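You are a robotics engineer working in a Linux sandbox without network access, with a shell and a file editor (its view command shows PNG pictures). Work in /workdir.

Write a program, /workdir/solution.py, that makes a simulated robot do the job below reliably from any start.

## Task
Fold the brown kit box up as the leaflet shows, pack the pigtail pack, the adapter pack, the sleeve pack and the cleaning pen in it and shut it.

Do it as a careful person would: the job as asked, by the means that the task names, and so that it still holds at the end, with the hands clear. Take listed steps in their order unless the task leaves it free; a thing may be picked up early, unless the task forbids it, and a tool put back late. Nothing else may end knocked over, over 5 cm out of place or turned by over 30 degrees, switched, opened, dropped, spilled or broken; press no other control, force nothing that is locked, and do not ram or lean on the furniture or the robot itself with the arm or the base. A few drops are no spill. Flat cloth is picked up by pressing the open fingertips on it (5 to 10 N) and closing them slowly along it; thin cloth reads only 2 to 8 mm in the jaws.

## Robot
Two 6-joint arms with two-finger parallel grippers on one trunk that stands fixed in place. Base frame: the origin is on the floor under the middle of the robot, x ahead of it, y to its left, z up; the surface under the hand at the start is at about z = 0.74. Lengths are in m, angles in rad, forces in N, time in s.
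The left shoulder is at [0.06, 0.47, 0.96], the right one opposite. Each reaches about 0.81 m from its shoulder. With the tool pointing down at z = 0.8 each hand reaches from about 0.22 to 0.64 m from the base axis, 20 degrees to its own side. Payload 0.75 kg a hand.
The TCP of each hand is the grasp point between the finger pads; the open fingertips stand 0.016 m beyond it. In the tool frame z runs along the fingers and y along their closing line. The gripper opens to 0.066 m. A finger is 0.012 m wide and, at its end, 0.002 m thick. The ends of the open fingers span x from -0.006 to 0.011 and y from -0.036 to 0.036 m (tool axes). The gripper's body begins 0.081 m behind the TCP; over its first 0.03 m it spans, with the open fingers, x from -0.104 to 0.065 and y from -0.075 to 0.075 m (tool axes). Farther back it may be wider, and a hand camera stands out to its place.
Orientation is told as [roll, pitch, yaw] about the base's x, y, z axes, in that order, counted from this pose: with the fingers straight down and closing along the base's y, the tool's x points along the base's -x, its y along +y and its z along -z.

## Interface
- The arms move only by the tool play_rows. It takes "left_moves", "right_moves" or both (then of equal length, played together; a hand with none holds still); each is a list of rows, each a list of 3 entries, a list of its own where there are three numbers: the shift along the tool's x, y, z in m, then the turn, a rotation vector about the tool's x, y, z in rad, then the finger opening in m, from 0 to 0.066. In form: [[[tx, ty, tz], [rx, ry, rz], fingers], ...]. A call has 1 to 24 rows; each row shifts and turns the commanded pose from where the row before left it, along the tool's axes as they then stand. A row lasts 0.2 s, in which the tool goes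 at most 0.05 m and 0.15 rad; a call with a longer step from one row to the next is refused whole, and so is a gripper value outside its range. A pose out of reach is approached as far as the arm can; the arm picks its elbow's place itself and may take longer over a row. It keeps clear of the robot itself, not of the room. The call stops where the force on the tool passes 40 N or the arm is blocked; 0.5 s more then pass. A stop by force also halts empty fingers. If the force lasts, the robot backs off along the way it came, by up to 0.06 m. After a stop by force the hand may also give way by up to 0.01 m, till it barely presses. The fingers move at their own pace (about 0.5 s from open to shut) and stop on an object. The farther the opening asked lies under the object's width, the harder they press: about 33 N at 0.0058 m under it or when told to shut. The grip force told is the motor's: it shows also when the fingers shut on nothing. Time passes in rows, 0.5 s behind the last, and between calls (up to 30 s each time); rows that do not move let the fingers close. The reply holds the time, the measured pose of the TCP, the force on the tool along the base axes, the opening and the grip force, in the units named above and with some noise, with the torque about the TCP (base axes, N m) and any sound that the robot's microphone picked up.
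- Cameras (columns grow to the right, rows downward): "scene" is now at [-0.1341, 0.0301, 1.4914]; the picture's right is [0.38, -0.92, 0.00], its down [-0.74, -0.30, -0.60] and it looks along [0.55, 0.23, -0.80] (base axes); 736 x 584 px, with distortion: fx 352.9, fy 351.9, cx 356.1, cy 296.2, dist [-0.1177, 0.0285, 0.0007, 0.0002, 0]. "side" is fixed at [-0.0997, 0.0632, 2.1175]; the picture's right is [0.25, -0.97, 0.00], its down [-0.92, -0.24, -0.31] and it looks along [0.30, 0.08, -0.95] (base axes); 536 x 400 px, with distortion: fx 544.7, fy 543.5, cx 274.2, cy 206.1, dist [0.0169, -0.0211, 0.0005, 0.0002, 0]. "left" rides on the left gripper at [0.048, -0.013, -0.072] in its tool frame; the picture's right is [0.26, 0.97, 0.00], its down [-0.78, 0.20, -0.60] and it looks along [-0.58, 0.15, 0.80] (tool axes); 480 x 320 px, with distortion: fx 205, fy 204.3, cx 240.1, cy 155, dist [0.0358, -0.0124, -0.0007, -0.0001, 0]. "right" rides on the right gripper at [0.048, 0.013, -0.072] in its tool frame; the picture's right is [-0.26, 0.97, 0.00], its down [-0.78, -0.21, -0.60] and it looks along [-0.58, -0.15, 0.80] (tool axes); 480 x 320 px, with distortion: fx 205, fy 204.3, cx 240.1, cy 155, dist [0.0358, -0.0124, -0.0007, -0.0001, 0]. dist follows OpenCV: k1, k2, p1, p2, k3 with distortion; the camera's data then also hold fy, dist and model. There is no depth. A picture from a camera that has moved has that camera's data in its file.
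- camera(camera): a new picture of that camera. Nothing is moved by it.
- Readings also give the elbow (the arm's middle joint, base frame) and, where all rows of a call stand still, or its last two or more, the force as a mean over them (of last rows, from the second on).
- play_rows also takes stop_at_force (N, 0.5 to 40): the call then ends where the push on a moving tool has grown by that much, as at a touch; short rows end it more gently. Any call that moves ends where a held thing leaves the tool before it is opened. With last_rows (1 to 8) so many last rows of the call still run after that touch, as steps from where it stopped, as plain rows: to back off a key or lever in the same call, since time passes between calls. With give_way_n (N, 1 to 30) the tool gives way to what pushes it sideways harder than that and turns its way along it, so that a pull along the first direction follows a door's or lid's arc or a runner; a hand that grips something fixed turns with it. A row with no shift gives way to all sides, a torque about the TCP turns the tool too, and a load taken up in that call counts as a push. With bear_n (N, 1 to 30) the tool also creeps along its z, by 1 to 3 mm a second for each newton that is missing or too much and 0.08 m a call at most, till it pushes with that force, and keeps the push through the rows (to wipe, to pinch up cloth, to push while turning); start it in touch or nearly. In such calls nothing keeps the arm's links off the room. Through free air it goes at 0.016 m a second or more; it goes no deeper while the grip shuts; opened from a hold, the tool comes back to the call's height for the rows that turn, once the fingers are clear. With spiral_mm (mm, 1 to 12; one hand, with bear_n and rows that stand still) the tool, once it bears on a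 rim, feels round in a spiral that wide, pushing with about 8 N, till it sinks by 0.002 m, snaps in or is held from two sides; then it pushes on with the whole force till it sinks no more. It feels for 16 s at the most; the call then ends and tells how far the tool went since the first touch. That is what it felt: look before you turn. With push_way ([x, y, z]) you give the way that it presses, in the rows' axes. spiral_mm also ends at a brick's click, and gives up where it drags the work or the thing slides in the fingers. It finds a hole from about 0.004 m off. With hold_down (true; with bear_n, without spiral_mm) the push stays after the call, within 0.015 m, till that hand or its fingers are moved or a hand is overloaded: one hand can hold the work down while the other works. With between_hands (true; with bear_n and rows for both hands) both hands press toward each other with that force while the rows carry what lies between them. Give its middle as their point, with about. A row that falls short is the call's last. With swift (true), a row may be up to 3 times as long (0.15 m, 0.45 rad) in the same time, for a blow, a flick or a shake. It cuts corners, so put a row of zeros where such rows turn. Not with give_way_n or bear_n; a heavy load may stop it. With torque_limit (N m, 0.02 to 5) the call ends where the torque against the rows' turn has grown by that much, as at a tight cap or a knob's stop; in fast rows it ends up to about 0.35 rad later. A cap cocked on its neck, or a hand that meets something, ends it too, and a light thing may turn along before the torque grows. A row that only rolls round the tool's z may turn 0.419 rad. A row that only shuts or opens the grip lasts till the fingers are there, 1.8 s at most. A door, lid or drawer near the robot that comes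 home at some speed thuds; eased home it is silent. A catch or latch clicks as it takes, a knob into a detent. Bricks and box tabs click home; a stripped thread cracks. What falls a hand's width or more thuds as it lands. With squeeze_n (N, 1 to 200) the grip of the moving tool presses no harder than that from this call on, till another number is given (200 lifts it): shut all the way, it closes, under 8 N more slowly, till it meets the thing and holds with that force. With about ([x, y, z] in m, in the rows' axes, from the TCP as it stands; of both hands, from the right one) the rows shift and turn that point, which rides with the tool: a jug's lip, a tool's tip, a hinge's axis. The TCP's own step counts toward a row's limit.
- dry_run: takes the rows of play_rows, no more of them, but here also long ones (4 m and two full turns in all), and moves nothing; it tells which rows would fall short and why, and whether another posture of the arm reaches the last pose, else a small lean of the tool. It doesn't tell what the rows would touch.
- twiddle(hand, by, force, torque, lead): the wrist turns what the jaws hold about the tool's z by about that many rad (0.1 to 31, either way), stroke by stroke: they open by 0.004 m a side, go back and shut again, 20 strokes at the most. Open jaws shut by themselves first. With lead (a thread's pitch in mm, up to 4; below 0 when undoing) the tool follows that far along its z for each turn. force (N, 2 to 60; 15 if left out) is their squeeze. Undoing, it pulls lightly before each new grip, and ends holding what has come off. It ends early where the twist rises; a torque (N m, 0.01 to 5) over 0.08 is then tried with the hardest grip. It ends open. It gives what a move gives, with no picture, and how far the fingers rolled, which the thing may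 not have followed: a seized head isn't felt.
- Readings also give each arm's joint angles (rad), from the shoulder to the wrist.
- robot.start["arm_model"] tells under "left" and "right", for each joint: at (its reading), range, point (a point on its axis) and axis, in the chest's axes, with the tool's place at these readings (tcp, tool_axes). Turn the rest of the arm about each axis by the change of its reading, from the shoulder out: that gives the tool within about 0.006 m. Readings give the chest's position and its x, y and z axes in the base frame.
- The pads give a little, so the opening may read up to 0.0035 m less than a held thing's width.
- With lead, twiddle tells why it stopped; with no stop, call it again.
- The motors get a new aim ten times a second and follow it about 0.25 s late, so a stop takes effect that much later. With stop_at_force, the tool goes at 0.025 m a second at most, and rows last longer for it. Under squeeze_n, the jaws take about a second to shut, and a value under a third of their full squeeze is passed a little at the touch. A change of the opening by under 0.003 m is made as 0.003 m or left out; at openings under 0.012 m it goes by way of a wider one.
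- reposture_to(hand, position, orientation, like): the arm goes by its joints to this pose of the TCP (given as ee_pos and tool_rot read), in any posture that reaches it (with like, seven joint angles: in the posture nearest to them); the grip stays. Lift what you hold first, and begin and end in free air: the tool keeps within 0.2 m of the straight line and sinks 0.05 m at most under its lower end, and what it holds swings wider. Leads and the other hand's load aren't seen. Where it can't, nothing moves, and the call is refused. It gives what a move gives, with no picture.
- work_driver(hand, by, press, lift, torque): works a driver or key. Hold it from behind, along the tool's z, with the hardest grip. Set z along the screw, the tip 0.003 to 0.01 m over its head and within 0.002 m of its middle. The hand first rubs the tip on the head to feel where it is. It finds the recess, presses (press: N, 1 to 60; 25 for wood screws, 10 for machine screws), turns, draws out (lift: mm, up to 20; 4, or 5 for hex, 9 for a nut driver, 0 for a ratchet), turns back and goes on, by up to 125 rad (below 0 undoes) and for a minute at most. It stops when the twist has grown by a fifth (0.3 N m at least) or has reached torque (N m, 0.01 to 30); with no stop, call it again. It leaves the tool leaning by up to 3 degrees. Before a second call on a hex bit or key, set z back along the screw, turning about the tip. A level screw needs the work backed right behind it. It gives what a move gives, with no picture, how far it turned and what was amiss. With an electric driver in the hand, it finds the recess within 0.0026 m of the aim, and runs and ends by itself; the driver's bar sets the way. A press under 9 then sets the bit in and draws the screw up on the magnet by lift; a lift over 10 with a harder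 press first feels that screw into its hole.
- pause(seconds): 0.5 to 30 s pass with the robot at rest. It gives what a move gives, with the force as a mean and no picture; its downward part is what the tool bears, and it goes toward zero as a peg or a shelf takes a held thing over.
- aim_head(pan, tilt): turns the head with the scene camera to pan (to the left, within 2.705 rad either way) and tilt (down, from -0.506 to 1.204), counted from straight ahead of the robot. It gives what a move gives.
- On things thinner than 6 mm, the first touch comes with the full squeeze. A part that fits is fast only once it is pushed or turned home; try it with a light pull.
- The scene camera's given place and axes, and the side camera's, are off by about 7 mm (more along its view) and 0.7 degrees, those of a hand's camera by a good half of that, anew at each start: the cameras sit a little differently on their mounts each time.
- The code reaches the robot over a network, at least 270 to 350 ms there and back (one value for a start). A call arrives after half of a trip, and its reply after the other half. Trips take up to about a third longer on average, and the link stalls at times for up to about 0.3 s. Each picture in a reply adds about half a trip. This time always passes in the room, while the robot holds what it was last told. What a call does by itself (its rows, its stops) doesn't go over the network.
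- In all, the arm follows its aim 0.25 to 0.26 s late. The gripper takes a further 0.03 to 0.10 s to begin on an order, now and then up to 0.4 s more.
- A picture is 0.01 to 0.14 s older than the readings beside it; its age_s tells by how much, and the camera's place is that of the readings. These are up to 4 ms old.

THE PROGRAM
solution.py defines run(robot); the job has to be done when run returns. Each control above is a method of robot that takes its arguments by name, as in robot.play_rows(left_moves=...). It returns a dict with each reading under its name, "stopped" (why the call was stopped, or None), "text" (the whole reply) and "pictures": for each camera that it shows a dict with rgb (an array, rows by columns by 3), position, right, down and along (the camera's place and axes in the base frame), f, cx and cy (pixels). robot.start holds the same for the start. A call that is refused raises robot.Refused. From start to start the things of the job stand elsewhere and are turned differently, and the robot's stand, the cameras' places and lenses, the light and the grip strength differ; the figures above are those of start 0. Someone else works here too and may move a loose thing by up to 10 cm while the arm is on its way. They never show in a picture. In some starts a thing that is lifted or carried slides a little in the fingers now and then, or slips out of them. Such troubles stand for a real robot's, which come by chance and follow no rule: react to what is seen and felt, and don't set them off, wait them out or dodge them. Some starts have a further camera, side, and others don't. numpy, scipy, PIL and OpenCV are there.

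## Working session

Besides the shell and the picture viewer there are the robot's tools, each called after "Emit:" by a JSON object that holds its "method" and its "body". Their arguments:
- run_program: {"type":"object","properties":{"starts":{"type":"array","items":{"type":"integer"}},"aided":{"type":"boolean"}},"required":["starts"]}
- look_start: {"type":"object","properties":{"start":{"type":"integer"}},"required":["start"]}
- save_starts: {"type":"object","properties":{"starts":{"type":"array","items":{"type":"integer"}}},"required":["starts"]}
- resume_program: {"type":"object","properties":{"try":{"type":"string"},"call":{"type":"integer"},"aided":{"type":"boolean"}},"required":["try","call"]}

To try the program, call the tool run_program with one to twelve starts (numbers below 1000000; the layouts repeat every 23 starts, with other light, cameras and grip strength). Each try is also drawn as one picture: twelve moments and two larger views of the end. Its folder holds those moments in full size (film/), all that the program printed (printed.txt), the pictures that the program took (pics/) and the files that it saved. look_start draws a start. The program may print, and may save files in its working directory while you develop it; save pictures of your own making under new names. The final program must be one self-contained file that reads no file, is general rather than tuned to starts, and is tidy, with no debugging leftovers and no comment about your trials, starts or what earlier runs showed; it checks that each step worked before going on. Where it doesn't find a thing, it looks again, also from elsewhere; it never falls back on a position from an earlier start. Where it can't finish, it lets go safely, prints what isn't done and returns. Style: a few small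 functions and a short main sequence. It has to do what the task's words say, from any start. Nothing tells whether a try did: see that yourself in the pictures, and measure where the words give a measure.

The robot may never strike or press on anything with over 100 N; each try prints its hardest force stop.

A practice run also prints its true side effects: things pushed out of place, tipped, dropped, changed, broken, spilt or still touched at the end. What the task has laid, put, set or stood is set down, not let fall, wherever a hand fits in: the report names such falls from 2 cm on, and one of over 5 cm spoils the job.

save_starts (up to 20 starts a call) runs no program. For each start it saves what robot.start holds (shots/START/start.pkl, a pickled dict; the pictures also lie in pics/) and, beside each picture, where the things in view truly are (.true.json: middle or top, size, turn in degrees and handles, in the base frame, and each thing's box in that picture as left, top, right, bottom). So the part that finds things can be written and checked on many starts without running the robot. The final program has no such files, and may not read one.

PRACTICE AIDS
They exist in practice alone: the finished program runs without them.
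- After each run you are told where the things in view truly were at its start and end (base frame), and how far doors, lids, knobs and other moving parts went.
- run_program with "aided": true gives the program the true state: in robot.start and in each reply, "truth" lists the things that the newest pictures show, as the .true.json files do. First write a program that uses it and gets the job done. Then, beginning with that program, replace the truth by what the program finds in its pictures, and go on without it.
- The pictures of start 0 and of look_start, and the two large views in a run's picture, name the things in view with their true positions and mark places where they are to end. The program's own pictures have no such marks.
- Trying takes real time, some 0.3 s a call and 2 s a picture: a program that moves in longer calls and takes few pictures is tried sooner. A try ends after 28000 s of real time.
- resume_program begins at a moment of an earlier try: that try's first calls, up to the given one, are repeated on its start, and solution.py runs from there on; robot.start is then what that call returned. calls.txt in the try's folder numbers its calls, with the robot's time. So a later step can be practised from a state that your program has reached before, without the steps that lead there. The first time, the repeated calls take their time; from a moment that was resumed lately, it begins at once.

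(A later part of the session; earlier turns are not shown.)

```bash
cd /workdir; cat src/00*.py src/05_debug.py src/10_geom.py src/20_arm.py
```

```text
import pickle, os, time
import numpy as np
np.set_printoptions(suppress=True, linewidth=220, precision=4)
AIDED = [False]; TRUTH = {}
def debug(*a):
    with open('log.txt', 'a') as f: print(*a, file=f)
def plain(o):
    if isinstance(o, (list, tuple)): return [plain(i) for i in o]
    if isinstance(o, dict): return {k: plain(v) for k, v in o.items()}
    if type(o).__name__ == 'View': return dict(view=1, rgb=o.rgb, pose=o.pose, arm=o.arm.name if o.arm else None, q=o.q, f=o.focus[0], fy=o.focus[1], cx=o.centre[0], cy=o.centre[1], dist=o.dist)
    if type(o).__name__ == 'Arm': return dict(o.__dict__)
    return o
def keep(name, o): pickle.dump(plain(o), open(name + '.pkl', 'wb'))
SHORT = {'left side':'Ls','right side':'Rs','left front ear':'LFe','right front ear':'RFe','left back ear':'LBe','right back ear':'RBe','front wall':'FW','wall top':'WT','inner wall':'IW','back wall':'BW','lid':'Lid','left lid wing':'Lw','right lid wing':'Rw','lid flap':'Fl'}
LAST = {}
def truth_line(truth):
    """the box and the folds that changed since they were last told"""
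    out = []
    for t in truth or []:
        n = t['name'].replace('brown kit box', '').strip()
        if n == '': out.insert(0, '[%.3f %.3f %d%s]' % (*t['centre'][:2], t['yaw'], ' tilt %d' % t['tilt'] if t['tilt'] else ''))
        elif n in SHORT and abs(t['now'] - LAST.get(n, 0)) > 2.5: out.append('%s=%.0f' % (SHORT[n], t['now'])); LAST[n] = t['now']
    return ' '.join(out)
def truth_box(rig): return truth_line(rig.seen.get('truth'))
def tips(arm, base): return [(place(np.linalg.inv(base) @ arm.pose, (0, s * arm.width / 2, TIP)) * 1000).round().astype(int) for s in ((-1, 1) if arm.width > .003 else (0,))]
def snap(rig, tag, arm, base=None, cams=('scene',)):
    T = {}
    if rig.robot.start.get('truth'):
        for c in cams + (arm.name,):
            for t in rig.robot.camera(camera=c).get('truth') or []: T[t['name']] = t
    base = rig.box if base is None else base
    debug('%4.0f' % rig.reply['time_s'], tag, truth_line(list(T.values())), *tips(arm, base), 'F', (base[:3, :3].T @ arm.force).round().astype(int), 'w%.1f' % (arm.width * 1000), (rig.reply['stopped'] or '')[:80], *[l for l in rig.reply['text'].split('\n') if 'sound' in l or 'heard' in l or 'reach' in l])
def things(rig):
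    inv = np.linalg.inv(rig.box)
    debug([(t['name'][:3], (1000 * place(inv, t['centre'])).round().tolist(), t['yaw'], t['tilt']) for t in rig.robot.camera(camera='scene').get('truth') or [] if 'box' not in t['name']])
def save_rig(rig, name='rig'):
    pickle.dump(dict(arms=[dict(a.__dict__) for a in rig.arms], rest={k: v for k, v in rig.__dict__.items() if k not in ('robot', 'arms', 'left', 'right', 'seen')}), open(name + '.pkl', 'wb'))
    debug('saved', name, 'at time', getattr(rig, 'reply', {}).get('time_s'))
def load_rig(robot, blob):
    import base64, zlib
    d = pickle.loads(zlib.decompress(base64.b64decode(blob)))
    rig = Rig.__new__(Rig); rig.robot = robot; rig.folds = {}; rig.__dict__.update(d['rest'])
    rig.arms = [Arm.__new__(Arm) for _ in range(2)]
    for a, s in zip(rig.arms, d['arms']): a.__dict__.update(s)
    rig.left, rig.right = rig.arms
    return rig
def log(rig, rows, options):
    if rig.reply['stopped'] or 'reach' in rig.reply['text']: debug('   STOP', rig.reply['time_s'], rig.reply['stopped'], *[l for l in rig.reply['text'].split('\n') if 'reach' in l])
    with open('moves.pkl', 'ab') as f:
        pickle.dump(dict(box=rig.box, t=rig.reply['time_s'], stopped=rig.reply['stopped'], text=rig.reply['text'], options=options, n={k: len(v) for k, v in rows.items()}, arms={a.name: dict(q=a.q, aim=a.aim, slack=a.slack, push=a.push, command=a.command, force=a.force, pose=a.pose) for a in rig.arms}), f)
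def log_look(rig, reply, view):
    rig.seen = reply
    with open('looks.pkl', 'ab') as f:
        pickle.dump(dict(t=reply.get('time_s'), box=rig.box, folds=dict(rig.folds), truth=reply.get('truth'), arm=view.arm.name if view.arm else None, pose=view.pose, leaflet=rig.leaflet), f)
from contextlib import suppress
from functools import partial
from itertools import product
from typing import NamedTuple

import cv2
import numpy as np
from scipy.ndimage import map_coordinates
from scipy.optimize import least_squares
from scipy.spatial.transform import Rotation

TABLE = 0.74
CARD = 0.003
OPEN = 0.066
TIP = 0.017  # from the TCP to the fingertips
X, Y, Z = np.eye(3)


class Failed(Exception):
    """A step that did not work."""


# ---------------------------------------------------------------- geometry

def turn(vector):
    return cv2.Rodrigues(np.asarray(vector, float))[0]


def turn_of(rotation):
    return Rotation.from_matrix(rotation).as_rotvec()


def frame(rotation=np.eye(3), position=(0, 0, 0)):
    pose = np.eye(4)
    pose[:3, :3], pose[:3, 3] = rotation, position
    return pose


def nudge(six):
    """The pose of a rotation vector and a shift."""
    return frame(turn(six[:3]), six[3:])


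def between(a, b):
    """Rotation vector and shift from pose a to pose b, in the axes of a."""
    step = np.linalg.solve(a, b)
    return np.r_[turn_of(step[:3, :3]), step[:3, 3]]


def hinge(axis, point, angle):
    rotation = turn(np.asarray(axis) * angle)
    return frame(rotation, point - rotation @ point)


def on_table(x, y, yaw):
    return frame(turn(Z * yaw), (x, y, TABLE))


def yaw_of(pose):
    return np.arctan2(pose[1, 0], pose[0, 0])


def place(pose, points):
    return np.asarray(points) @ pose[:3, :3].T + pose[:3, 3]


def unit(v):
    return v / (np.linalg.norm(v, axis=-1, keepdims=True) + 1e-12)


def cos(degrees):
    return np.cos(np.radians(degrees))


def sin(degrees):
    return np.sin(np.radians(degrees))


def heading(degrees):
    return np.array([cos(degrees), sin(degrees), 0])


def tool(spin=0, lean=0, toward=0):
    """Fingers down, spun about the vertical, then leant so that they point toward a bearing (degrees)."""
    leaning = turn(np.cross(heading(toward), Z) * np.radians(lean))
    return leaning @ turn(Z * np.radians(spin)) @ np.diag([-1.0, 1, -1])


def tip_at(point, rotation, side=0.0):
    """The tool pose that puts the fingertips (or a point aside of them along tool y) at a point."""
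    return frame(rotation, np.asarray(point) - rotation @ (0, side, TIP))


# ---------------------------------------------------------------- arms

JOINTS = [0, 1, 3, 4, 5, 6]
SLACK = np.array([2.9, 11.3, 7.3, 2.5, 3.5, 2]) * 1e-3  # how far each joint trails its command
STIFFNESS = np.array([43, 265, 227, 78, 37, 10.4])  # N m per rad


class Mark(NamedTuple):
    """A true tool pose, the force that the fingertips are to put on things there, and the opening."""
    pose: np.ndarray
    push: np.ndarray = np.zeros(3)
    grip: float = None

    def toward(self, other, part):
        step = between(self.pose, other.pose)
        grip = None if other.grip is None else self.grip + (other.grip - self.grip) * part
        return Mark(self.pose @ nudge(step * part), self.push + (other.push - self.push) * part, grip)


class Arm:
    """One arm's kinematics, with the errors of its readings and what it was last told."""

    def __init__(self, name, reading):
        model = reading["arm_model"][name]
        chest = np.array(reading["chest position"])
        self.name = name
        self.axes = unit(np.array(model["axis"])[JOINTS])
        self.points = np.array(model["point"])[JOINTS] + chest
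        self.rest = np.array(model["at"])[JOINTS]
        self.limits = np.array(model["range"])[JOINTS]
        self.home = frame(turn(turn_of(np.transpose(model["tool_axes"]))), model["tcp"] + chest)
        self.offset = np.zeros(6)
        self.grip = OPEN
        self.read(reading)
        self.mount = np.linalg.solve(self.read_pose, camera_pose(reading["pictures"][name]))
        self.restart()

    def chain(self, q):
        """The tool's pose, the joints' axes and a point on each."""
        pose, axes, points = np.eye(4), [], []
        for axis, point, angle in zip(self.axes, self.points, q - self.rest):
            axes.append(pose[:3, :3] @ axis)
            points.append(place(pose, point))
            pose = pose @ hinge(axis, point, angle)
        return pose @ self.home, np.array(axes), np.array(points)

    def solve(self, pose, q):
        """The joint angles near q for a tool pose, or None."""
        for _ in range(40):
            now, axes, points = self.chain(q)
            miss = np.r_[turn_of(pose[:3, :3] @ now[:3, :3].T), pose[:3, 3] - now[:3, 3]]
            if np.abs(miss).max() < 2e-5:
                return q
            jac = np.c_[axes, np.cross(axes, now[:3, 3] - points)].T
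            step = np.linalg.solve(jac.T @ jac + 1e-6 * np.eye(6), jac.T @ miss)
            q = q + step * min(1, 0.4 / np.abs(step).max())
        return None

    def read(self, reading):
        rotation = Rotation.from_euler("xyz", reading[self.name + "_tool_rot"]).as_matrix()
        self.read_pose = frame(rotation @ tool(), reading[self.name + "_ee_pos"])
        self.q = np.array(reading[self.name + "_joint angles"])[JOINTS]
        finer = self.solve(self.read_pose, self.q)
        if finer is not None and np.abs(finer - self.q).max() < 0.02:
            self.q = finer
        self.force = np.array(reading[self.name + "_force"])
        self.width = reading[self.name + "_grip_width"]

    def restart(self):
        """The commanded pose is the measured one: at the start and after a stop."""
        self.command, self.aim = self.chain(self.q)[0], self.q
        self.slack, self.bend = np.zeros((2, 6))
        self.push = np.zeros(3)

    @property
    def pose(self):
        """Where the tool truly is."""
        return self.chain(self.q + self.offset)[0]

    @property
    def goal(self):
        """Where the tool is meant to be."""
        return self.chain(self.aim + self.offset)[0]

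    def within_limits(self, q):
        return q is not None and np.all(np.abs(q - self.offset - self.limits.mean(1)) < np.ptp(self.limits, axis=1) / 2 - 0.04)

    def posture(self, pose):
        """The true joint angles for a tool pose with the wrist unflipped, or None."""
        for spin in (0, 2, -2):
            q = self.solve(pose, np.r_[self.rest[:3], 0, 1.2, spin])
            if q is not None:
                q[5] = (q[5] + np.pi) % (2 * np.pi) - np.pi
                if self.within_limits(q) and q[4] > 0.15:
                    return q
        return None

    def plan(self, marks, step):
        """Joint readings, pushes and openings, row by row, on straight lines through marks."""
        last, q, path = Mark(self.goal, self.push, self.grip), self.aim + self.offset, []
        for mark in marks:
            mark = mark if isinstance(mark, Mark) else Mark(mark)
            mark = mark._replace(grip=last.grip if mark.grip is None else mark.grip)
            leg = self.straight(q, last, mark, step) or [(joints, mark.push, mark.grip) for joints in self.swing(q, mark.pose)]
            last, q = mark, leg[-1][0]
            path += [(joints - self.offset, push, grip) for joints, push, grip in leg]
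        return path

    def straight(self, q, start, end, step):
        """The rows from one mark to the next, or None where the joints can't follow or the turn is wide."""
        turning, shift = np.linalg.norm(between(start.pose, end.pose).reshape(2, 3), axis=1)
        count, leg = 1 + int(max(shift / step, turning / min(0.12, 16 * step), np.linalg.norm(end.push - start.push) / 3.1)), []
        for part in np.arange(1, count + 1) / count:
            now = start.toward(end, part)
            q = self.solve(now.pose, q)
            if turning > 1.5 or not self.within_limits(q):
                return None
            leg.append((q, now.push, now.grip))
        return leg

    def swing(self, q, pose):
        """Rows for a wide turn in free air: it goes by the joints, so that the wrist turns the right way round, and arches a little."""
        def arched(part):
            joints = q + part * (end - q)
            over = self.chain(joints)[0]
            over[2, 3] = max(over[2, 3], np.interp(part, (0, 1), heights) + 0.025 * np.sin(np.pi * part))
            higher = self.solve(over, joints)
            return higher if self.within_limits(higher) else joints

        end = self.posture(pose)
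        heights = [self.chain(q)[0][2, 3], pose[2, 3]]
        if end is None or min(heights) < TABLE + 0.075:
            raise Failed(f"the {self.name} hand does not reach {pose[:3, 3].round(3)}")
        poses = [self.chain(arched(part))[0] for part in np.linspace(0, 1, 9)]
        steps = np.array([between(a, b) for a, b in zip(poses, poses[1:])])
        count = 1 + int(8 * np.linalg.norm(steps.reshape(-1, 2, 3) / [[0.13], [0.038]], axis=2).max())
        return [arched(part) for part in np.arange(1, count + 1) / count]

    def row(self, q, push, grip):
        """The row that takes the joints to q, led by their slack, by the shoulder's sag and by what a push bends them."""
        pose, axes, points = self.chain(q)
        levers = np.cross(axes, place(pose, Z * TIP) - points)
        bend = levers @ push / STIFFNESS
        self.slack = np.clip(self.slack + (q + bend - self.aim - self.bend) / 0.003, -1, 1)
        self.bend, self.push, self.grip = bend, push, grip
        lead = self.slack * SLACK
        reach = np.linalg.norm(place(pose, Z * -0.1)[:2] - points[1, :2])
        lead[1] += (reach - 0.37) * (0.03 * self.slack[1] - 0.047) - 0.003
        command = self.chain(q + bend + lead)[0]
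        step = between(self.command, command)
        step *= min(1, 0.049 / (np.linalg.norm(step[3:]) + 1e-9), 0.149 / (np.linalg.norm(step[:3]) + 1e-9))
        self.command, self.aim = self.command @ nudge(step), q
        return [step[3:].tolist(), step[:3].tolist(), float(self.grip)]


class Rig:
    """The robot: its two arms, its cameras and what is known of the box."""

    def __init__(self, robot):
        self.robot = robot
        self.left, self.right = self.arms = [Arm(name, robot.start) for name in ("left", "right")]
        self.head_error = np.eye(4)
        self.box, self.folds = on_table(0.35, 0.15, 0), {}
        self.leaflet, self.items, self.packed = None, {}, set()
        self.heard = ""

    def note(self, reply):
        self.reply = reply
        self.heard += reply["text"]
        for arm in self.arms:
            arm.read(reply)
        return reply

    def move(self, paths, step=0.035, wait=0, **options):
        """Take each arm through its poses. Tells whether the way was gone without a stop."""
        plans = {arm: arm.plan(marks, step) for arm, marks in paths.items()}
        count = max(map(len, plans.values())) + wait
        for first in range(0, count, 24):
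            rows = {arm.name + "_moves": [arm.row(*plan[min(k, len(plan) - 1)]) for k in range(first, min(first + 24, count))]
                    for arm, plan in plans.items()}
            reply = self.note(self.robot.play_rows(**rows, **options))
            log(self, rows, options)
            if reply["stopped"] or "out of reach" in reply["text"]:
                holding = {arm: [Mark(arm.goal, arm.push)] for arm in self.arms if arm not in plans and arm.push.any()}
                for arm in self.arms if reply["stopped"] else plans:
                    arm.restart()
                if holding and reply["stopped"]:
                    self.move(holding, 0.004)
                    self.reply = reply
                return False
        return True

    def go(self, arm, *poses, grip=None, step=0.035, wait=0):
        """Move one arm through free air."""
        arm.grip = arm.grip if grip is None else grip
        if not self.move({arm: poses}, step, wait):
            raise Failed(f"the {arm.name} hand was stopped on its way: {self.reply['stopped']}")

    def look(self, arm=None):
        """A picture from a hand, or from the head."""
        name = arm.name if arm else "scene"
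        reply = self.robot.camera(camera=name)
        picture = reply["pictures"][name]
        view = View(picture, arm.pose @ arm.mount if arm else camera_pose(picture) @ self.head_error, arm)
        log_look(self, reply, view)
        return viewcat: 'src/00*.py': No such file or directory
```

```bash
cd /workdir; cat src/30_view.py src/40_blank.py src/45_box.py src/50_survey.py
```

```text
# ---------------------------------------------------------------- pictures

def camera_pose(picture):
    axes = np.transpose([picture["right"], picture["down"], picture["along"]])
    return frame(turn(turn_of(axes)), picture["position"])


def sample(image, pixels, outside=0.0):
    return map_coordinates(image, [pixels[..., 1], pixels[..., 0]], order=1, cval=outside)


class View:
    """A picture, its camera's pose, how brown each pixel is and where the black robot hides the view."""

    def __init__(self, picture, pose, arm=None):
        self.rgb, self.pose, self.arm = picture["rgb"], pose, arm
        self.q = arm.q if arm else None
        self.focus = np.array([picture["f"], picture["fy"]])
        self.centre = np.array([picture["cx"], picture["cy"]])
        self.dist = np.array(picture["dist"], float)
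        self.colour = cv2.GaussianBlur(self.rgb.astype(np.float32), (0, 0), 0.7)
        red, _, blue = self.colour.transpose(2, 0, 1)
        self.brown = (red - blue) / (red + blue + 12)
        self.red = np.ascontiguousarray(red)
        light = self.colour.max(2)
        dark = ((light < 0.4 * np.percentile(light, 85)) & (self.brown < 0.2) | (light < 22)).astype(np.uint8)
        dark = cv2.morphologyEx(dark, cv2.MORPH_OPEN, np.ones((5, 5), np.uint8))
        self.hidden = cv2.dilate(dark, np.ones((5, 5), np.uint8)).astype(np.float32)

    def project(self, points, pose=None):
        pose = self.pose if pose is None else pose
        local = (points - pose[:3, 3]) @ pose[:3, :3]
        flat = local[..., :2] / np.maximum(local[..., 2:], 1e-3)
        r2 = np.minimum((flat ** 2).sum(-1, keepdims=True), 3)
        tangential = 2 * flat * (flat @ self.dist[[3, 2]])[..., None] + r2 * self.dist[[3, 2]]
        return (flat * (1 + self.dist[0] * r2 + self.dist[1] * r2 ** 2) + tangential) * self.focus + self.centre


def peak(response, offsets, least):
    """For each row of responses: whether it has a clear peak, and at which offset."""
    k = np.clip(response.argmax(1), 1, len(offsets) - 2)
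    before, top, after = (response[np.arange(len(k)), k + i] for i in (-1, 0, 1))
    finer = np.clip((before - after) / np.minimum(2 * (before - 2 * top + after), -1e-6), -1, 1)
    clear = (top > least) & (np.minimum(before, after) > 0) & (top >= np.maximum(before, after))
    return clear, offsets[k] + finer * (offsets[1] - offsets[0])


# ---------------------------------------------------------------- the flat blank

# Half of the blank's outline in mm: x across the box, y from the front wall to the lid, from the floor's middle.
OUTLINE = np.array([(0, -201.5), (34, -201.5), (34, -204.3), (68, -204.3), (68, -201.5), (87, -201.5), (89, -147),
                    (133, -147), (143, -127), (143, -88), (144.7, -88), (144.7, 88), (143, 88), (143, 127),
                    (133, 147), (93, 147), (88.5, 150), (98, 154), (108, 162), (118, 175), (130.5, 200),
                    (130.5, 295), (88, 308), (84, 316), (72, 362.5), (0, 362.5)]) / 1000
OUTLINE = np.vstack([OUTLINE, OUTLINE[-2:0:-1] * (-1, 1)])
FINGER_CORNERS = np.array([(0.006, -0.0335, TIP), (0.006, 0.0335, TIP)])


def along_outline(corners, gap=0.004):
    """Points on a polygon's sides, and the sides' outward normals."""
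    points, normals = [], []
    for a, b in zip(corners, np.roll(corners, -1, 0)):
        way = unit(b - a)
        for s in np.arange(0.003, np.linalg.norm(b - a) - 0.0025, gap):
            points.append((*(a + s * way), 0))
            normals.append((way[1], -way[0], 0))
    return np.array(points), np.array(normals)


RIM, RIM_OUT = along_outline(OUTLINE)
CUTS = np.array([(s * 0.093, t * y, CARD, 1, 0, 0) for s in (1, -1) for t in (1, -1) for y in np.arange(0.094, 0.142, 0.004)]
                + [(s * x, -0.0846, CARD, 0, 1, 0) for s in (1, -1) for x in np.arange(0.036, 0.066, 0.0025)])


def cross_lines(view, pose, points, normals):
    """Where edge points show, the unit normals of the edges there, and the pixels in a mm across them."""
    pixels = view.project(points, pose)
    way = unit(view.project(points + np.cross(Z, normals) / 1000, pose) - pixels)
    across = way[:, ::-1] * (1, -1)
    scale = ((view.project(points + normals / 1000, pose) - pixels) * across).sum(1)
    return pixels, across * np.sign(scale)[:, None], np.abs(scale)


def match_rim(view, pose, reach):
    """Points of the blank's rim, where they truly show, and their normals; pose is the camera's over the blank."""
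    points = RIM + Z * 0.0025
    pixels, across, _ = cross_lines(view, pose, points, RIM_OUT)
    offsets = np.arange(-reach, reach + 0.1, 0.5)
    line, side = pixels[:, None] + offsets[:, None] * across[:, None], 1.5 * across[:, None]
    step = sample(view.brown, line - side) - sample(view.brown, line + side)
    step[sample(view.hidden, line - side, 1) + sample(view.hidden, line + side, 1) > 0] = 0
    clear, offset = peak(step, offsets, 0.06)
    return np.c_[points, pixels + offset[:, None] * across, across][clear]


def match_cuts(view, pose, reach):
    """The same for the slits and slots, which show as dark lines."""
    pixels, across, scale = cross_lines(view, pose, CUTS[:, :3], CUTS[:, 3:])
    offsets = np.arange(-reach, reach + 0.1, 0.5)
    line = pixels[:, None] + offsets[:, None] * across[:, None]
    near, far = ((width[:, None] * across)[:, None] for width in (1.2 * scale, 2 * scale + 2))
    middle = sum(sample(view.red, line + k * near) for k in (-1, 0, 1)) / 3
    dip = 1 - middle / (np.minimum(sample(view.red, line - far), sample(view.red, line + far)) + 1)
    dip[sample(view.hidden, line - far, 1) + sample(view.hidden, line + far, 1) > 0] = 0
    clear, offset = peak(dip, offsets, 0.1)
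    return np.c_[CUTS[:, :3], pixels + offset[:, None] * across, across][clear]


def misses(view, pose, matches):
    return ((view.project(matches[:, :3], pose) - matches[:, 3:5]) * matches[:, 5:]).sum(1)


def rim_score(view, pose):
    inner, outer = (view.project(RIM[::3] + k * RIM_OUT[::3], pose) for k in (-0.007, 0.007))
    seen = sample(view.hidden, inner, 1) + sample(view.hidden, outer, 1) == 0
    return (np.clip(sample(view.brown, inner) - sample(view.brown, outer), -0.15, 0.15) * seen).sum()


def fit_camera(view, pose, reaches):
    """The camera's pose over the flat blank, how well each part of it is known, and the number of points that fit."""
    first = pose
    for reach in reaches:
        matches = np.vstack([match_rim(view, pose, reach), match_cuts(view, pose, reach)])
        done = between(first, pose)
        fit = least_squares(lambda x: np.r_[misses(view, pose @ nudge(x), matches), 20 * (x + done)], np.zeros(6),
                            loss="soft_l1" if reach > 5 else "cauchy", f_scale=max(reach / 6, 0.5))
        pose = pose @ nudge(fit.x)
    return pose, fit.jac.T @ fit.jac, int((np.abs(fit.fun[:-6]) < 1).sum())


def finger_corners(views):
    """The pixels of the open fingertips' corners: the fingers are what is dark in all of a hand's pictures."""
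    light = np.max([view.rgb.mean(2) for view in views], 0).astype(np.float32)
    light = cv2.resize(light, None, fx=4, fy=4, interpolation=cv2.INTER_CUBIC)
    found = []
    for corner in FINGER_CORNERS:
        origin = (4 * views[0].project(corner, views[0].arm.mount)).astype(int) - 130
        window = light[origin[1]:origin[1] + 260, origin[0]:origin[0] + 260]
        low, high = np.percentile(window, [2, 60])
        dark = cv2.morphologyEx((window < 0.6 * low + 0.4 * high).astype(np.uint8), cv2.MORPH_OPEN, np.ones((3, 3)))
        pixels = (np.argwhere(dark)[:, ::-1] + origin + 0.5) / 4 - 0.5
        found.append(pixels[np.argmax(pixels @ (-0.6 * np.sign(corner[1]), -0.8))])
    return np.array(found)


def calibrate(rig, head, views):
    """Fit the joints' offsets, the cameras' mounts and the blank's place to pictures of the blank. Tells whether they fit."""
    tips = {arm: finger_corners([v for v in views if v.arm is arm]) for arm in rig.arms}
    first = {arm: next(v for v in views if v.arm is arm) for arm in rig.arms}
    spread = np.r_[[1] * 3, [0.012] * 3, 0.005, 0.005, 0.01, np.tile(np.r_[[0.05] * 6, [0.006] * 3, 0.002, 0.002, 0.005], 2)]

    def unpack(x):
        parts = {arm: (p[:6], arm.mount @ nudge(p[6:])) for arm, p in zip(rig.arms, x[9:].reshape(2, 12))}
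        return rig.box @ frame(turn(Z * x[2]), (x[0], x[1], 0)), nudge(x[3:9]), parts

    def cameras(x):
        box, head_error, parts = unpack(x)
        poses = [head.pose @ head_error] + [v.arm.chain(v.q + parts[v.arm][0])[0] @ parts[v.arm][1] for v in views]
        return [np.linalg.solve(box, pose) for pose in poses]

    def residuals(x):
        parts = unpack(x)[2]
        return np.concatenate([weight @ between(pose, camera) for (pose, weight), camera in zip(fits, cameras(x))]
                              + [2 * (first[a].project(FINGER_CORNERS, parts[a][1]) - tips[a]).ravel() for a in rig.arms]
                              + [x / spread])

    x = np.zeros(len(spread))
    turns = [nudge(np.radians([a, b, c, 0, 0, 0])) for a in np.arange(-9, 9.1, 1.5) for b in np.arange(-9, 9.1, 1.5) for c in range(-8, 9, 4)]
    for attempt in range(3):
        fits, counts = [], []
        for view, pose in zip([head] + views, cameras(x)):
            if attempt == 0 and view.arm:
                pose = max((pose @ t for t in turns), key=lambda p: rim_score(view, p))
            pose, information, count = fit_camera(view, pose, (12, 8, 5, 3, 2) if attempt < 2 else (5, 3, 2))
            play = np.repeat([0.005, 0.0015] if view.arm else [0.0005, 0.0005], 3)
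            fits.append((pose, np.linalg.inv(np.linalg.cholesky(np.linalg.inv(information) + np.diag(play ** 2)))))
            counts.append(count)
        fit = least_squares(residuals, x, x_scale=np.minimum(spread, 0.02), loss="cauchy" if attempt else "soft_l1", f_scale=2.5, max_nfev=25)
        x = fit.x
        debug("calibration", counts, "rms", np.sqrt(np.mean(fit.fun ** 2)).round(2), np.abs(fit.fun).max().round(1))
    debug(x[3:9].round(4), x[9:].reshape(2, 12).round(4))
    if min(np.median([n for n, v in zip(counts[1:], views) if v.arm is arm]) for arm in rig.arms) < 80:
        return False
    rig.box, rig.head_error, parts = unpack(x)
    for arm, (offset, mount) in parts.items():
        arm.offset, arm.mount = offset, mount
    return True


# ---------------------------------------------------------------- the box as it is folded

def both(half):
    return half + [(-x, y) for x, y in half[::-1]]


def flat_panels():
    """Each panel's parent, a point of its hinge, the bearing in which it lies from there and its corners, in mm."""
    panels = {
        "floor": (None, (0, 0), 0, both([(91.5, -91.5), (91.5, 91.5)])),
        "front wall": ("floor", (0, -91.5), -90, both([(91.5, -144.5), (91.5, -91.5)])),
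        "wall top": ("front wall", (0, -144.5), -90, both([(87, -151.4), (88, -144.5)])),
        "inner wall": ("wall top", (0, -151.4), -90, both([(87, -201.5), (87, -151.4)])),
        "back wall": ("floor", (0, 91.6), 90, both([(91.5, 91.5), (91.5, 144.5)])),
        "lid": ("back wall", (0, 144.5), 90, both([(87.3, 144.5), (87.3, 318.3)])),
        "flap": ("lid", (0, 318.3), 90, both([(84, 318.3), (72, 362.5)]))}
    ear = np.array([(94.5, 88), (143, 88), (143, 127), (133, 147), (94.5, 147)])
    wing = np.array([(87.3, 150), (98, 154), (108, 162), (118, 175), (130.5, 200), (130.5, 295), (87.3, 308)])
    for name, s in (("near", -1), ("far", 1)):
        corners = np.array([(91.5, -88), (144.7, -88), (144.7, 88), (91.5, 88)])
        panels[name + " side"] = ("floor", (91.5 * s, 0), 90 - 90 * s, corners * (s, 1))
        panels[name + " front ear"] = (name + " side", (118 * s, -88.2), -90, ear * (s, -1))
        panels[name + " back ear"] = (name + " side", (118 * s, 88.2), 90, ear * (s, 1))
        panels[name + " wing"] = ("lid", (87.3 * s, 245), 90 - 90 * s, wing * (s, 1))
    return panels


def slab(corners):
    """A panel's corners on both faces, and pairs of points along its rims, each a small step apart."""
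    rim = [(a + s * unit(b - a), a + (s + 1) * unit(b - a)) for a, b in zip(np.array(corners), np.roll(corners, -1, 0))
           for s in np.arange(3, np.linalg.norm(b - a) - 2.5, 4)]
    return [np.vstack([np.insert(np.array(points, float), 2, z, axis=-1) for z in (0, 3)]) / 1000 for points in (corners, rim)]


PANELS = flat_panels()
SLABS = {name: slab(panel[3]) for name, panel in PANELS.items()}


def panel_poses(box, folds):
    """Where each panel is, given the folds' angles in degrees."""
    poses = {}
    for name, (parent, point, bearing, _) in PANELS.items():
        poses[name] = poses.get(parent, box) @ hinge(heading(bearing - 90), np.r_[point, 1.5] / 1000, np.radians(folds.get(name, 0)))
    return poses


def draw_box(view, box, folds):
    """The pixels that the box covers."""
    mask, poses = np.zeros(view.brown.shape, np.uint8), panel_poses(box, folds)
    for name, (corners, _) in SLABS.items():
        cv2.fillConvexPoly(mask, cv2.convexHull((16 * view.project(place(poses[name], corners))).astype(np.int32)), 1, shift=4)
    return mask.astype(np.float32)


def match_outline(view, box, folds, reach):
    """For each panel, the points of it on the box's outline, where they truly show, and the outline's normals there."""
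    mask, poses, offsets, matches = draw_box(view, box, folds), panel_poses(box, folds), np.arange(-reach, reach + 0.1, 0.5), {}
    for name, (corners, rim) in SLABS.items():
        pixels, ahead = view.project(place(poses[name], rim)).transpose(1, 0, 2)
        across = unit(ahead - pixels)[:, ::-1] * (1, -1)
        hull = view.project(place(poses[name], corners))
        across *= np.sign(((pixels - hull.mean(0)) * across).sum(1, keepdims=True))
        outermost = ((hull - pixels[:, None]) * across[:, None]).sum(2).max(1) < 0.1
        free = outermost & (sample(mask, pixels + 2.5 * across, 1) + sample(mask, pixels + 5 * across, 1) == 0)
        line, side = pixels[:, None] + offsets[:, None] * across[:, None], 1.5 * across[:, None]
        step = sample(view.brown, line - side) - sample(view.brown, line + side)
        step[sample(view.hidden, line - side, 1) + sample(view.hidden, line + side, 1) > 0] = 0
        clear, offset = peak(step, offsets, 0.06)
        matches[name] = np.c_[rim[:, 0], pixels + offset[:, None] * across, across][free & clear]
    return matches


def fit_box(views, box, folds, loose, reaches=(10, 6, 3, 2)):
    """Fit the box's place and the loose folds to its outline; also tells how many points of the outline fit."""
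    def unpack(x):
        return box @ frame(turn(Z * x[2]), (x[0], x[1], 0)), {**folds, **{n: folds.get(n, 0) + a for n, a in zip(loose, x[3:])}}

    def residuals(x):
        poses = panel_poses(*unpack(x))
        return np.concatenate([misses(view, np.linalg.solve(poses[name], view.pose), found)
                               for view, match in zip(views, matches) for name, found in match.items() if len(found)] + [x / spread])

    spread = np.r_[0.02, 0.02, 0.1, [10] * len(loose)]
    x = np.zeros(len(spread))
    for reach in reaches:
        matches = [match_outline(view, *unpack(x), reach) for view in views]
        fit = least_squares(residuals, x, x_scale=spread, loss="soft_l1" if reach > 5 else "cauchy", f_scale=max(reach / 6, 0.5))
        x = fit.x
    return *unpack(x), int((np.abs(fit.fun[:-len(x)]) < 1).sum())


def table_grid(cell):
    """Points on the table, x down the rows and y along the columns."""
    x, y = np.meshgrid(np.arange(-0.1, 0.8, cell), np.arange(-0.6, 0.8, cell), indexing="ij")
    return np.stack([x, y, np.full_like(x, TABLE)], -1)


def search_box(view, box, folds, turns):
    """Search the whole table for a brown patch of the shape that the box has near a pose, turned by one of some angles."""
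    cell, size, eye = 0.004, 105, view.pose[:3, 3]
    grid = table_grid(cell)
    pixels = view.project(grid)
    seen = sample(view.hidden, pixels, 1) == 0
    brown = sample(view.brown, pixels)
    brown = np.where(seen, np.clip((brown - np.median(brown[seen])) / 0.12, 0, 1) - 0.5, 0).astype(np.float32)
    found = []
    for angle in np.radians(turns):
        turned, shape = box @ frame(turn(Z * angle)), np.zeros((2 * size + 1,) * 2, np.float32)
        for name, pose in panel_poses(turned, folds).items():
            corners = place(pose, SLABS[name][0]) - eye
            cells = (eye + corners * (TABLE - eye[2]) / corners[:, 2:] - box[:3, 3]) / cell + size
            cv2.fillConvexPoly(shape, cv2.convexHull(cells[:, 1::-1].round().astype(np.int32)), 1)
        score = cv2.filter2D(brown, -1, 2 * shape - cv2.dilate(shape, np.ones((9, 9))), borderType=cv2.BORDER_CONSTANT)
        found.append((score.max(), frame(turned[:3, :3], grid[np.unravel_index(score.argmax(), score.shape)])))
    return max(found, key=lambda guess: guess[0])[1]


def locate(rig, *loose, turns=range(-24, 25, 3)):
    """Look where the box is, and how some loose folds stand. Tells how far its middle is from where it was thought to be."""
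    view, before = rig.look(), rig.box
    fits = [fit_box([view], guess, rig.folds, loose) for guess in (before, search_box(view, before, rig.folds, turns))]
    box, folds, count = max(fits, key=lambda fit: fit[2])
    debug("located", box[:2, 3].round(3), np.degrees(yaw_of(box)).round(1), {n: round(folds[n]) for n in loose}, [fit[2] for fit in fits], truth_box(rig))
    if count < 40:
        raise Failed("the box is not in sight")
    rig.box, rig.folds = box, folds
    return np.linalg.norm(box[:3, 3] - before[:3, 3])


# ---------------------------------------------------------------- survey

def parked(arm):
    side = 1 if arm.name == "left" else -1
    return frame(tool(-30 * side), (0.26, 0.36 * side, 1.08))


def park(rig):
    for arm in rig.arms:
        arm.grip = OPEN
    rig.move({arm: [parked(arm)] for arm in rig.arms})


def survey_poses(arm, box):
    """Tool poses from which a hand sees much of the blank."""
    x = np.clip(box[0, 3], 0.33, 0.38)
    if arm.name == "left":
        y = np.clip(box[1, 3], 0.1, 0.22)
        spots = [(-0.06, 0.1, 0.93, 0, 10, 180), (-0.07, -0.04, 0.87, 0, 0, 0), (0, 0.04, 0.85, -80, 0, 0),
                 (0.01, -0.02, 0.85, -100, 15, 180), (0, -0.03, 0.88, 20, 25, -90), (0.02, -0.06, 0.86, 75, 20, -60)]
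    else:
        y = np.clip(box[1, 3], 0.0, 0.14)
        spots = [(-0.06, -0.12, 0.93, 20, 10, 120), (-0.07, -0.09, 0.87, 0, 15, 70), (0, -0.2, 0.86, 80, 5, 90),
                 (0, -0.14, 0.83, 100, 25, 70), (0.01, -0.1, 0.87, 40, 25, 110), (0.01, -0.08, 0.86, -60, 30, 65)]
    return [frame(tool(*spot[3:]), (x + spot[0], y + spot[1], spot[2])) for spot in spots]


def find_blank(rig):
    """Look for the blank and the leaflet, if need be with the head turned elsewhere."""
    for pan, tilt in ((0.1, 0.95), (0.35, 0.85), (-0.15, 1.05)):
        rig.note(rig.robot.aim_head(pan=pan, tilt=tilt))
        with suppress(Failed):
            locate(rig, turns=range(-70, 71, 2))
            view = rig.look()
            rig.leaflet = find_leaflet(view)
            return view
    raise Failed("the blank or the leaflet was not found")


def survey(rig):
    """Find the blank and calibrate both arms on it; it has to lie still meanwhile."""
    park(rig)
    for _ in range(3):
        head, views = find_blank(rig), []
        for arm in rig.arms:
            for pose in survey_poses(arm, rig.box):
                rig.go(arm, pose, wait=1)
                views.append(rig.look(arm))
            rig.go(arm, frame(tool(), parked(arm)[:3, 3] * (1, 0.7, 0.95)), parked(arm))
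        keep("survey", (head, views, rig.box, rig.arms))
        if locate(rig) < 0.003 and calibrate(rig, head, views):
            return find_blank(rig)
    raise Failed("the arms could not be calibrated")
```

```bash
cd /workdir; cat src/55_items.py src/58_room.py src/59_moves.py
```

```text
# ---------------------------------------------------------------- the leaflet

# The middles of its drawings in mm, to the right of the board's middle and up from its foot.
DRAWINGS = np.array([(-152, 219), (-53, 226), (47, 225), (149, 224), (-151, 144), (-51, 136), (45, 135), (145, 136),
                     (-153, 51), (-27, 50), (124, 43)])


def on_board(points):
    """Points of the slanting board in the frame of its foot, whose x runs backward."""
    return np.asarray(points) @ np.array([(0, -1, 0), (0.5, 0, 0.866)]) / 1000


def find_leaflet(view):
    """The pose of the leaflet's foot, from the pattern of its drawings."""
    pattern = on_board(DRAWINGS[:, None] + [(0, 0), (-50, 0), (50, 0), (0, 43), (0, -41)])
    brown = cv2.GaussianBlur(view.brown, (0, 0), 1.5)
    best, score = np.array([0.5, 0.3, 0]), 0
    for shift, turning, count in ((0.015, 0.06, 22), (0.004, 0.015, 5)):
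        steps = np.arange(-count, count + 1)
        spots, yaws = best[:2] + shift * np.stack(np.meshgrid(steps, steps), -1).reshape(-1, 2), best[2] + turning * steps
        for yaw in yaws:
            pixels = view.project(place(on_table(0, 0, yaw), pattern) + np.insert(spots, 2, 0, 1)[:, None, None])
            found = sample(brown, pixels)
            rise = np.clip((found[..., :1] - found[..., 1:]) / 0.1, -1, 1)
            scores = ((rise.min(2) + rise.mean(2)) * (sample(view.hidden, pixels[:, :, 0], 1) == 0)).sum(1) / 2
            if scores.max() > score:
                best, score = np.r_[spots[scores.argmax()], yaw], scores.max()
    debug("leaflet", best.round(3), round(score, 1))
    if score < 4:
        raise Failed("the leaflet is not in sight")
    return on_table(*best)


def clutter(rig, view):
    """The pixels that the box and the leaflet cover."""
    mask = draw_box(view, rig.box, rig.folds)
    corners = [(x, y, z) for y in (-0.21, 0.21) for x, z in ((0, 0), (0.15, 0), (0.15, 0.26))]
    cv2.fillConvexPoly(mask, cv2.convexHull(np.clip(view.project(place(rig.leaflet, corners)), -9999, 9999).astype(np.int32)), 1)
    return cv2.dilate(mask, np.ones((5, 5)))


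# ---------------------------------------------------------------- the things to pack

# Length, width and height in mm; of the pen, its blue body.
ITEMS = {"cleaning pen": (62, 18, 18), "adapter pack": (60, 42, 22), "pigtail pack": (75, 48, 20), "sleeve pack": (70, 34, 18)}
CELL = 0.002


class Plan:
    """A picture redrawn as from above at the height of the packs' tops, its colours counted from the table's."""

    def __init__(self, view, masked):
        self.grid, self.eye = table_grid(CELL) + 0.02 * Z, view.pose[:3, 3]
        pixels = view.project(self.grid)
        colour = np.dstack([sample(view.colour[..., k], pixels) for k in range(3)])
        seen = sample(masked, pixels, 1) == 0
        bare = colour[seen & (colour.min(2) > 45) & (np.linalg.norm(self.grid[..., :2] - (0.4, -0.1), axis=2) < 0.25)]
        table = np.median(bare, 0) if len(bare) else np.full(3, 128.0)
        grey = np.ptp(np.log((colour + 12) / (table + 12)), axis=2) < 0.2
        robot = (grey & (colour.sum(2) < 0.55 * table.sum()) | (colour.max(2) < 25)).astype(np.uint8)
        seen &= cv2.dilate(cv2.morphologyEx(robot, cv2.MORPH_OPEN, np.ones((9, 9))), np.ones((3, 3))) == 0
        table = cv2.medianBlur(np.where((seen & grey)[..., None], colour, table).astype(np.uint8), 61)
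        self.shade = np.log((colour + 12) / (table + 12.0)).transpose(2, 0, 1)
        red, green, blue = self.shade
        tints = (blue - np.maximum(red + 0.1, green), green - np.maximum(red, blue),
                 np.minimum(green - blue - 1.2 * (red - green), 3 * (red - green) + 0.1), np.minimum(self.shade.min(0), 0.2 - np.ptp(self.shade, axis=0)))
        self.tint = {name: np.clip(tint / 0.1 - 0.5, 0, 1) * seen for name, tint in zip(ITEMS, tints)}
        self.thing = np.max([*self.tint.values(), np.clip(self.shade.max(0) / 0.1 - 0.5, 0, 1) * seen], 0)
        self.bare, self.seen = (np.abs(self.shade).max(0) < 0.12) * seen, seen * 1.0

    def at(self, image, points):
        return sample(image, (points - self.grid[0, 0, :2])[..., ::-1] / CELL)

    def block(self, name, poses):
        """For an item at each x, y and yaw: points round its top, the same round its outline, and the normals there."""
        length, width, height = np.divide(ITEMS[name], 1000)
        rim, out = along_outline(np.array([(-1, -1), (1, -1), (1, 1), (-1, 1)]) * (length / 2, width / 2), 0.007)
        axes = np.stack([np.cos(poses[:, 2:]), np.sin(poses[:, 2:])], -1)
        rim, out = (v[:, :1] * axes + v[:, 1:2] * axes[..., ::-1] * (-1, 1) for v in (rim, out))
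        top, sink = poses[:, None, :2] + rim, (self.eye[:2] - poses[:, None, :2]) * height / (self.eye[2] - TABLE)
        return top, top + sink * ((sink * out).sum(2, keepdims=True) > 0), out

    def contrast(self, points, out):
        inner, outer = points - 0.0025 * out, points + 0.0025 * out
        step = np.max([np.abs(self.at(shade, inner) - self.at(shade, outer)) for shade in self.shade], 0)
        return np.where(self.at(self.seen, inner) * self.at(self.seen, outer) > 0.9, np.tanh(step / 0.3), 0.3).mean(1)

    def fit(self, name, point):
        """How well the item fits near a point, and its x, y and yaw there."""
        best = np.r_[point, 0]
        for shift, turning, count in ((0.004, np.pi / 15, 5), (0.0015, 0.06, 2), (0.0006, 0.02, 2)):
            shifts, turns = shift * np.arange(-count, count + 1), turning * np.arange(-1.5 * count, 1.5 * count + 1)
            poses = best + np.stack(np.meshgrid(shifts, shifts, turns), -1).reshape(-1, 3)
            top, outline, out = self.block(name, poses)
            filled = self.at(self.thing + (1 - self.seen) / 2, np.hstack([top - 0.003 * out, top - 0.009 * out])).mean(1)
            around = self.at(self.bare + (1 - self.seen) / 2 - self.thing, outline + 0.008 * out).mean(1)
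            scores = (self.contrast(top, out) + self.contrast(outline, out)) * (0.5 + filled) * (2 + around) / 9
            k = scores.argmax()
            best = poses[k]
        hue = self.at(self.tint[name], np.vstack([top[k] - 0.003 * out[k], top[k] - 0.009 * out[k], outline[k] - 0.003 * out[k]])).mean()
        return scores[k] * np.tanh(hue / (0.3 if name == "sleeve pack" else 0.06)), best

    def find(self, names):
        """The x, y and yaw of those of the named items that show."""
        found, free = {}, np.linalg.norm(self.grid[..., :2] - (0.42, -0.1), axis=2) < 0.36
        for name in names:
            lure = self.thing * np.tanh(cv2.GaussianBlur(self.tint[name], (0, 0), 10) / 0.03)
            heat = (cv2.GaussianBlur(lure, (0, 0), 7) - cv2.GaussianBlur(lure, (0, 0), 20)) * free
            peaks = np.argwhere((heat == cv2.dilate(heat, np.ones((15, 15)))) & (heat > 0.04))
            fits = sorted((self.fit(name, self.grid[x, y, :2]) for x, y in sorted(peaks, key=lambda cell: -heat[tuple(cell)])[:6]), key=lambda fit: -fit[0])
            fits = [fit for fit in fits if all(np.linalg.norm(fit[1][:2] - other[:2]) > 0.025 for other in found.values())]
            debug('  ', name[:3], [(round(float(f[0]), 2), f[1].round(3)) for f in fits[:2]])
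            if fits and fits[0][0] > 0.3:
                found[name] = fits[0][1]
                free &= np.linalg.norm(self.grid[..., :2] - found[name][:2], axis=2) > 0.035
        return found


# ---------------------------------------------------------------- room to work in

def off_leaflet(rig, points):
    """How far points are in front of the leaflet or beside it."""
    behind, aside, up = np.moveaxis(place(np.linalg.inv(rig.leaflet), points), -1, 0)
    return np.maximum(0.577 * up - behind, np.abs(aside) - 0.21)


def room(rig, arm, poses, grip=OPEN):
    """For tool poses, how far the arm is from the end of its reach and the hand from the robot's platform and the leaflet."""
    hand = np.array([(x, s * y, z) for s in (-1, 1) for x, y, z in (
        (0, grip / 2 + 0.002, TIP), (0, grip / 2 + 0.031, -0.033), (0.03, grip / 2 + 0.037, -0.06), (-0.03, grip / 2 + 0.037, -0.06),
        (0, 0.08, -0.08), (0.065, 0.03, -0.08), (-0.104, 0.03, -0.08))])
    points = hand @ np.swapaxes(poses[..., :3, :3], -1, -2) + poses[..., None, :3, 3]
    platform = np.maximum(points[..., 0] - 0.168, points[..., 2] - 0.85)
    reach = 0.594 - np.linalg.norm(poses[..., :3, 3] - 0.2 * poses[..., :3, 2] - arm.points[1], axis=-1)
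    return np.minimum(reach, np.minimum(platform, off_leaflet(rig, points) - 0.005).min(-1))


def reaching(rig, arm, points, *wanted):
    """A wanted attitude, or else the most upright one, in which the shut fingertips reach some points from above; or None."""
    for rotation in (*wanted, *(tool(spin, lean, spin) for lean in (0, 15, -15, 25, 35, 45) for spin in (0, 25, -25, 50, -50))):
        poses = np.array([tip_at(point + up * Z, rotation) for point in points for up in (0, 0.08)])
        if room(rig, arm, poses, 0).min() > 0 and all(arm.posture(pose) is not None for pose in poses):
            return rotation
    return None


def off_item(name, pose, points):
    """How far points are from an item, seen from above."""
    length, width, _ = ITEMS[name]
    local = np.abs(place(np.linalg.inv(on_table(*pose)), points)[..., :2])
    return (local - (length / 2000 + 0.02 * (name == "cleaning pen"), width / 2000)).max(-1)


def off_items(rig, points, but=None):
    return np.min([np.ones(points.shape[:-1])] + [off_item(name, pose, points) for name, pose in rig.items.items() if name != but], 0)


def station(rig, x, y, *hands):
    """The pose for the box nearest to x, y in which it is clear of the leaflet and each hand has room at its pose on the box."""
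    shifts = np.array(list(product(np.arange(-0.08, 0.081, 0.005), np.arange(-0.2, 0.061, 0.01), [0])))
    card = np.vstack([place(pose, SLABS[name][0][:len(PANELS[name][3])]) for name, pose in panel_poses(np.eye(4), rig.folds).items()])
    best = (np.inf, None)
    for yaw in np.radians(np.arange(-20, 51, 5)):
        poses = np.tile(on_table(x, y, yaw), (len(shifts), 1, 1))
        poses[:, :3, 3] += shifts
        margin = np.min([off_leaflet(rig, card @ poses[0, :3, :3].T + poses[:, None, :3, 3]).min(1) - 0.003]
                        + [room(rig, arm, poses @ pose, grip) for arm, pose, grip in hands], 0)
        cost = np.linalg.norm(shifts, axis=1) + 0.15 * (abs(yaw) + abs(yaw - yaw_of(rig.box)) / 2) - 10 * np.minimum(margin, 0)
        best = min(best, (cost.min(), poses[cost.argmin()], margin[cost.argmin()]), key=lambda found: found[0])
    debug("station", x, y, best[1][:2, 3], np.degrees(yaw_of(best[1])).round(), round(best[2], 3))
    return best[1]


# ---------------------------------------------------------------- moves about the box (lengths in mm, angles in degrees)

def spot(base, point, rotation, side=0.0):
    """The tool pose with the fingertips, or a point aside of them, at a point of a frame."""
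    return base @ tip_at(np.divide(point, 1000), rotation, side / 1000)


def pushing(pose, base, force, grip=None):
    return Mark(pose, base[:3, :3] @ force, grip)


def raised(pose, height):
    """The pose straight above, with the fingertips at least so high over the table."""
    return frame(pose[:3, :3], pose[:3, 3] + Z * max(0, TABLE + height / 1000 - place(pose, Z * TIP)[2]))


def work(rig, arm, marks, step, **options):
    """Take one hand through marks, by so many mm a row."""
    if not rig.move({arm: marks}, step / 1000, **options):
        raise Failed(f"the {arm.name} hand was stopped: {rig.reply['stopped']}")


def set_grip(rig, arm, opening, squeeze=200):
    arm.grip = min(opening / 1000, OPEN)
    rig.move({arm: [Mark(arm.goal, arm.push)]}, wait=2 if squeeze == 200 else 4, squeeze_n=squeeze)


def let_go(rig, arm):
    """Ease off what a hand presses on."""
    if arm.push.any():
        work(rig, arm, [arm.goal, frame(position=0.01 * Z) @ arm.goal], 5)


def hop(rig, arm, pose, grip, height=85):
    """Go up, over and down to a pose."""
    let_go(rig, arm)
    rig.go(arm, raised(arm.goal, height))
    rig.go(arm, raised(pose, height), grip=grip)
    work(rig, arm, [pose], 16)


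def aside(rig, arm):
    """Take a hand out of the way."""
    let_go(rig, arm)
    if np.linalg.norm(between(arm.goal, parked(arm))) > 0.05:
        rig.go(arm, raised(arm.goal, 110), parked(arm))


def other(rig, arm):
    return rig.left if arm is rig.right else rig.right


class Hold(NamedTuple):
    """Where and how a hand presses the box on the table with shut fingertips."""
    hand: str
    point: tuple
    rotation: np.ndarray
    force: float = 18

    def on(self, rig):
        return getattr(rig, self.hand), spot(np.eye(4), self.point, self.rotation), 0

    def pose(self, rig, box):
        """The tool's pose for a pose of the box, in another attitude where the hand has no room."""
        tip = place(box, np.divide(self.point, 1000))
        rotation = reaching(rig, getattr(rig, self.hand), [tip], box[:3, :3] @ self.rotation)
        if rotation is None:
            raise Failed(f"the {self.hand} hand does not reach the box")
        return tip_at(tip, rotation)


def press(rig, arm, pose, force):
    work(rig, arm, [Mark(pose, arm.push), Mark(pose, -force * Z)], 4)


def hold(rig, how):
    """Press on the box, after a last look from just above whether it is still there."""
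    arm = getattr(rig, how.hand)
    for _ in range(3):
        hop(rig, arm, frame(position=0.014 * Z) @ how.pose(rig, rig.box), 0, max(85, how.point[2] + 50))
        if locate(rig) < 0.015:
            return press(rig, arm, spot(rig.box, how.point, rig.box[:3, :3].T @ arm.goal[:3, :3]), how.force)
    raise Failed("the box does not stay in its place")


def brace(rig, arm, base, force=4):
    """Let a hand that presses on the card lean against a push that will come toward a crease."""
    work(rig, arm, [Mark(arm.goal, arm.push[2] * Z + force * base[:3, 0])], 4)


def slide(rig, holds, target):
    """Draw the box to a pose with the hands that press on it, each led by the table's friction."""
    way, paths = between(rig.box, target), {}
    parts = np.linspace(0, 1, 2 + int((np.linalg.norm(way[3:]) + 0.25 * abs(way[2])) / 0.008))
    for how in holds:
        arm = getattr(rig, how.hand)
        tips = np.array([place(rig.box @ nudge(way * part) @ np.linalg.solve(rig.box, arm.goal), Z * TIP) for part in parts])
        turning = between(arm.goal, how.pose(rig, target))[:3]
        poses = [tip_at(tip, arm.goal[:3, :3] @ turn(turning * part)) for tip, part in zip(tips, parts)]
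        leads = 0.3 * unit(np.gradient(tips, axis=0))
        paths[arm] = [Mark(pose, how.force * (lead - Z)) for pose, lead in zip(poses, leads)] + [Mark(poses[-1], -how.force * Z)]
    rig.move(paths, 0.012)
    rig.box = target


def bring(rig, target, holder, helper=None):
    """Slide the box to a pose and keep hold of it there. It takes a second hand to turn it."""
    arm = getattr(rig, holder.hand)
    for _ in range(4):
        if not arm.push.any() or np.linalg.norm(1000 * place(np.linalg.solve(rig.box, arm.pose), Z * TIP) - holder.point) > 12:
            hold(rig, holder)
        way = between(rig.box, target)
        if helper and abs(way[2]) > np.radians(4):
            hold(rig, helper)
            slide(rig, [holder, helper], target)
            aside(rig, other(rig, arm))
        elif np.linalg.norm(way[3:]) > 0.006:
            slide(rig, [holder], frame(rig.box[:3, :3], target[:3, 3]))
        else:
            return
        locate(rig)
    if np.linalg.norm(between(rig.box, target)[3:]) > 0.02:
        raise Failed("the box could not be slid")
```

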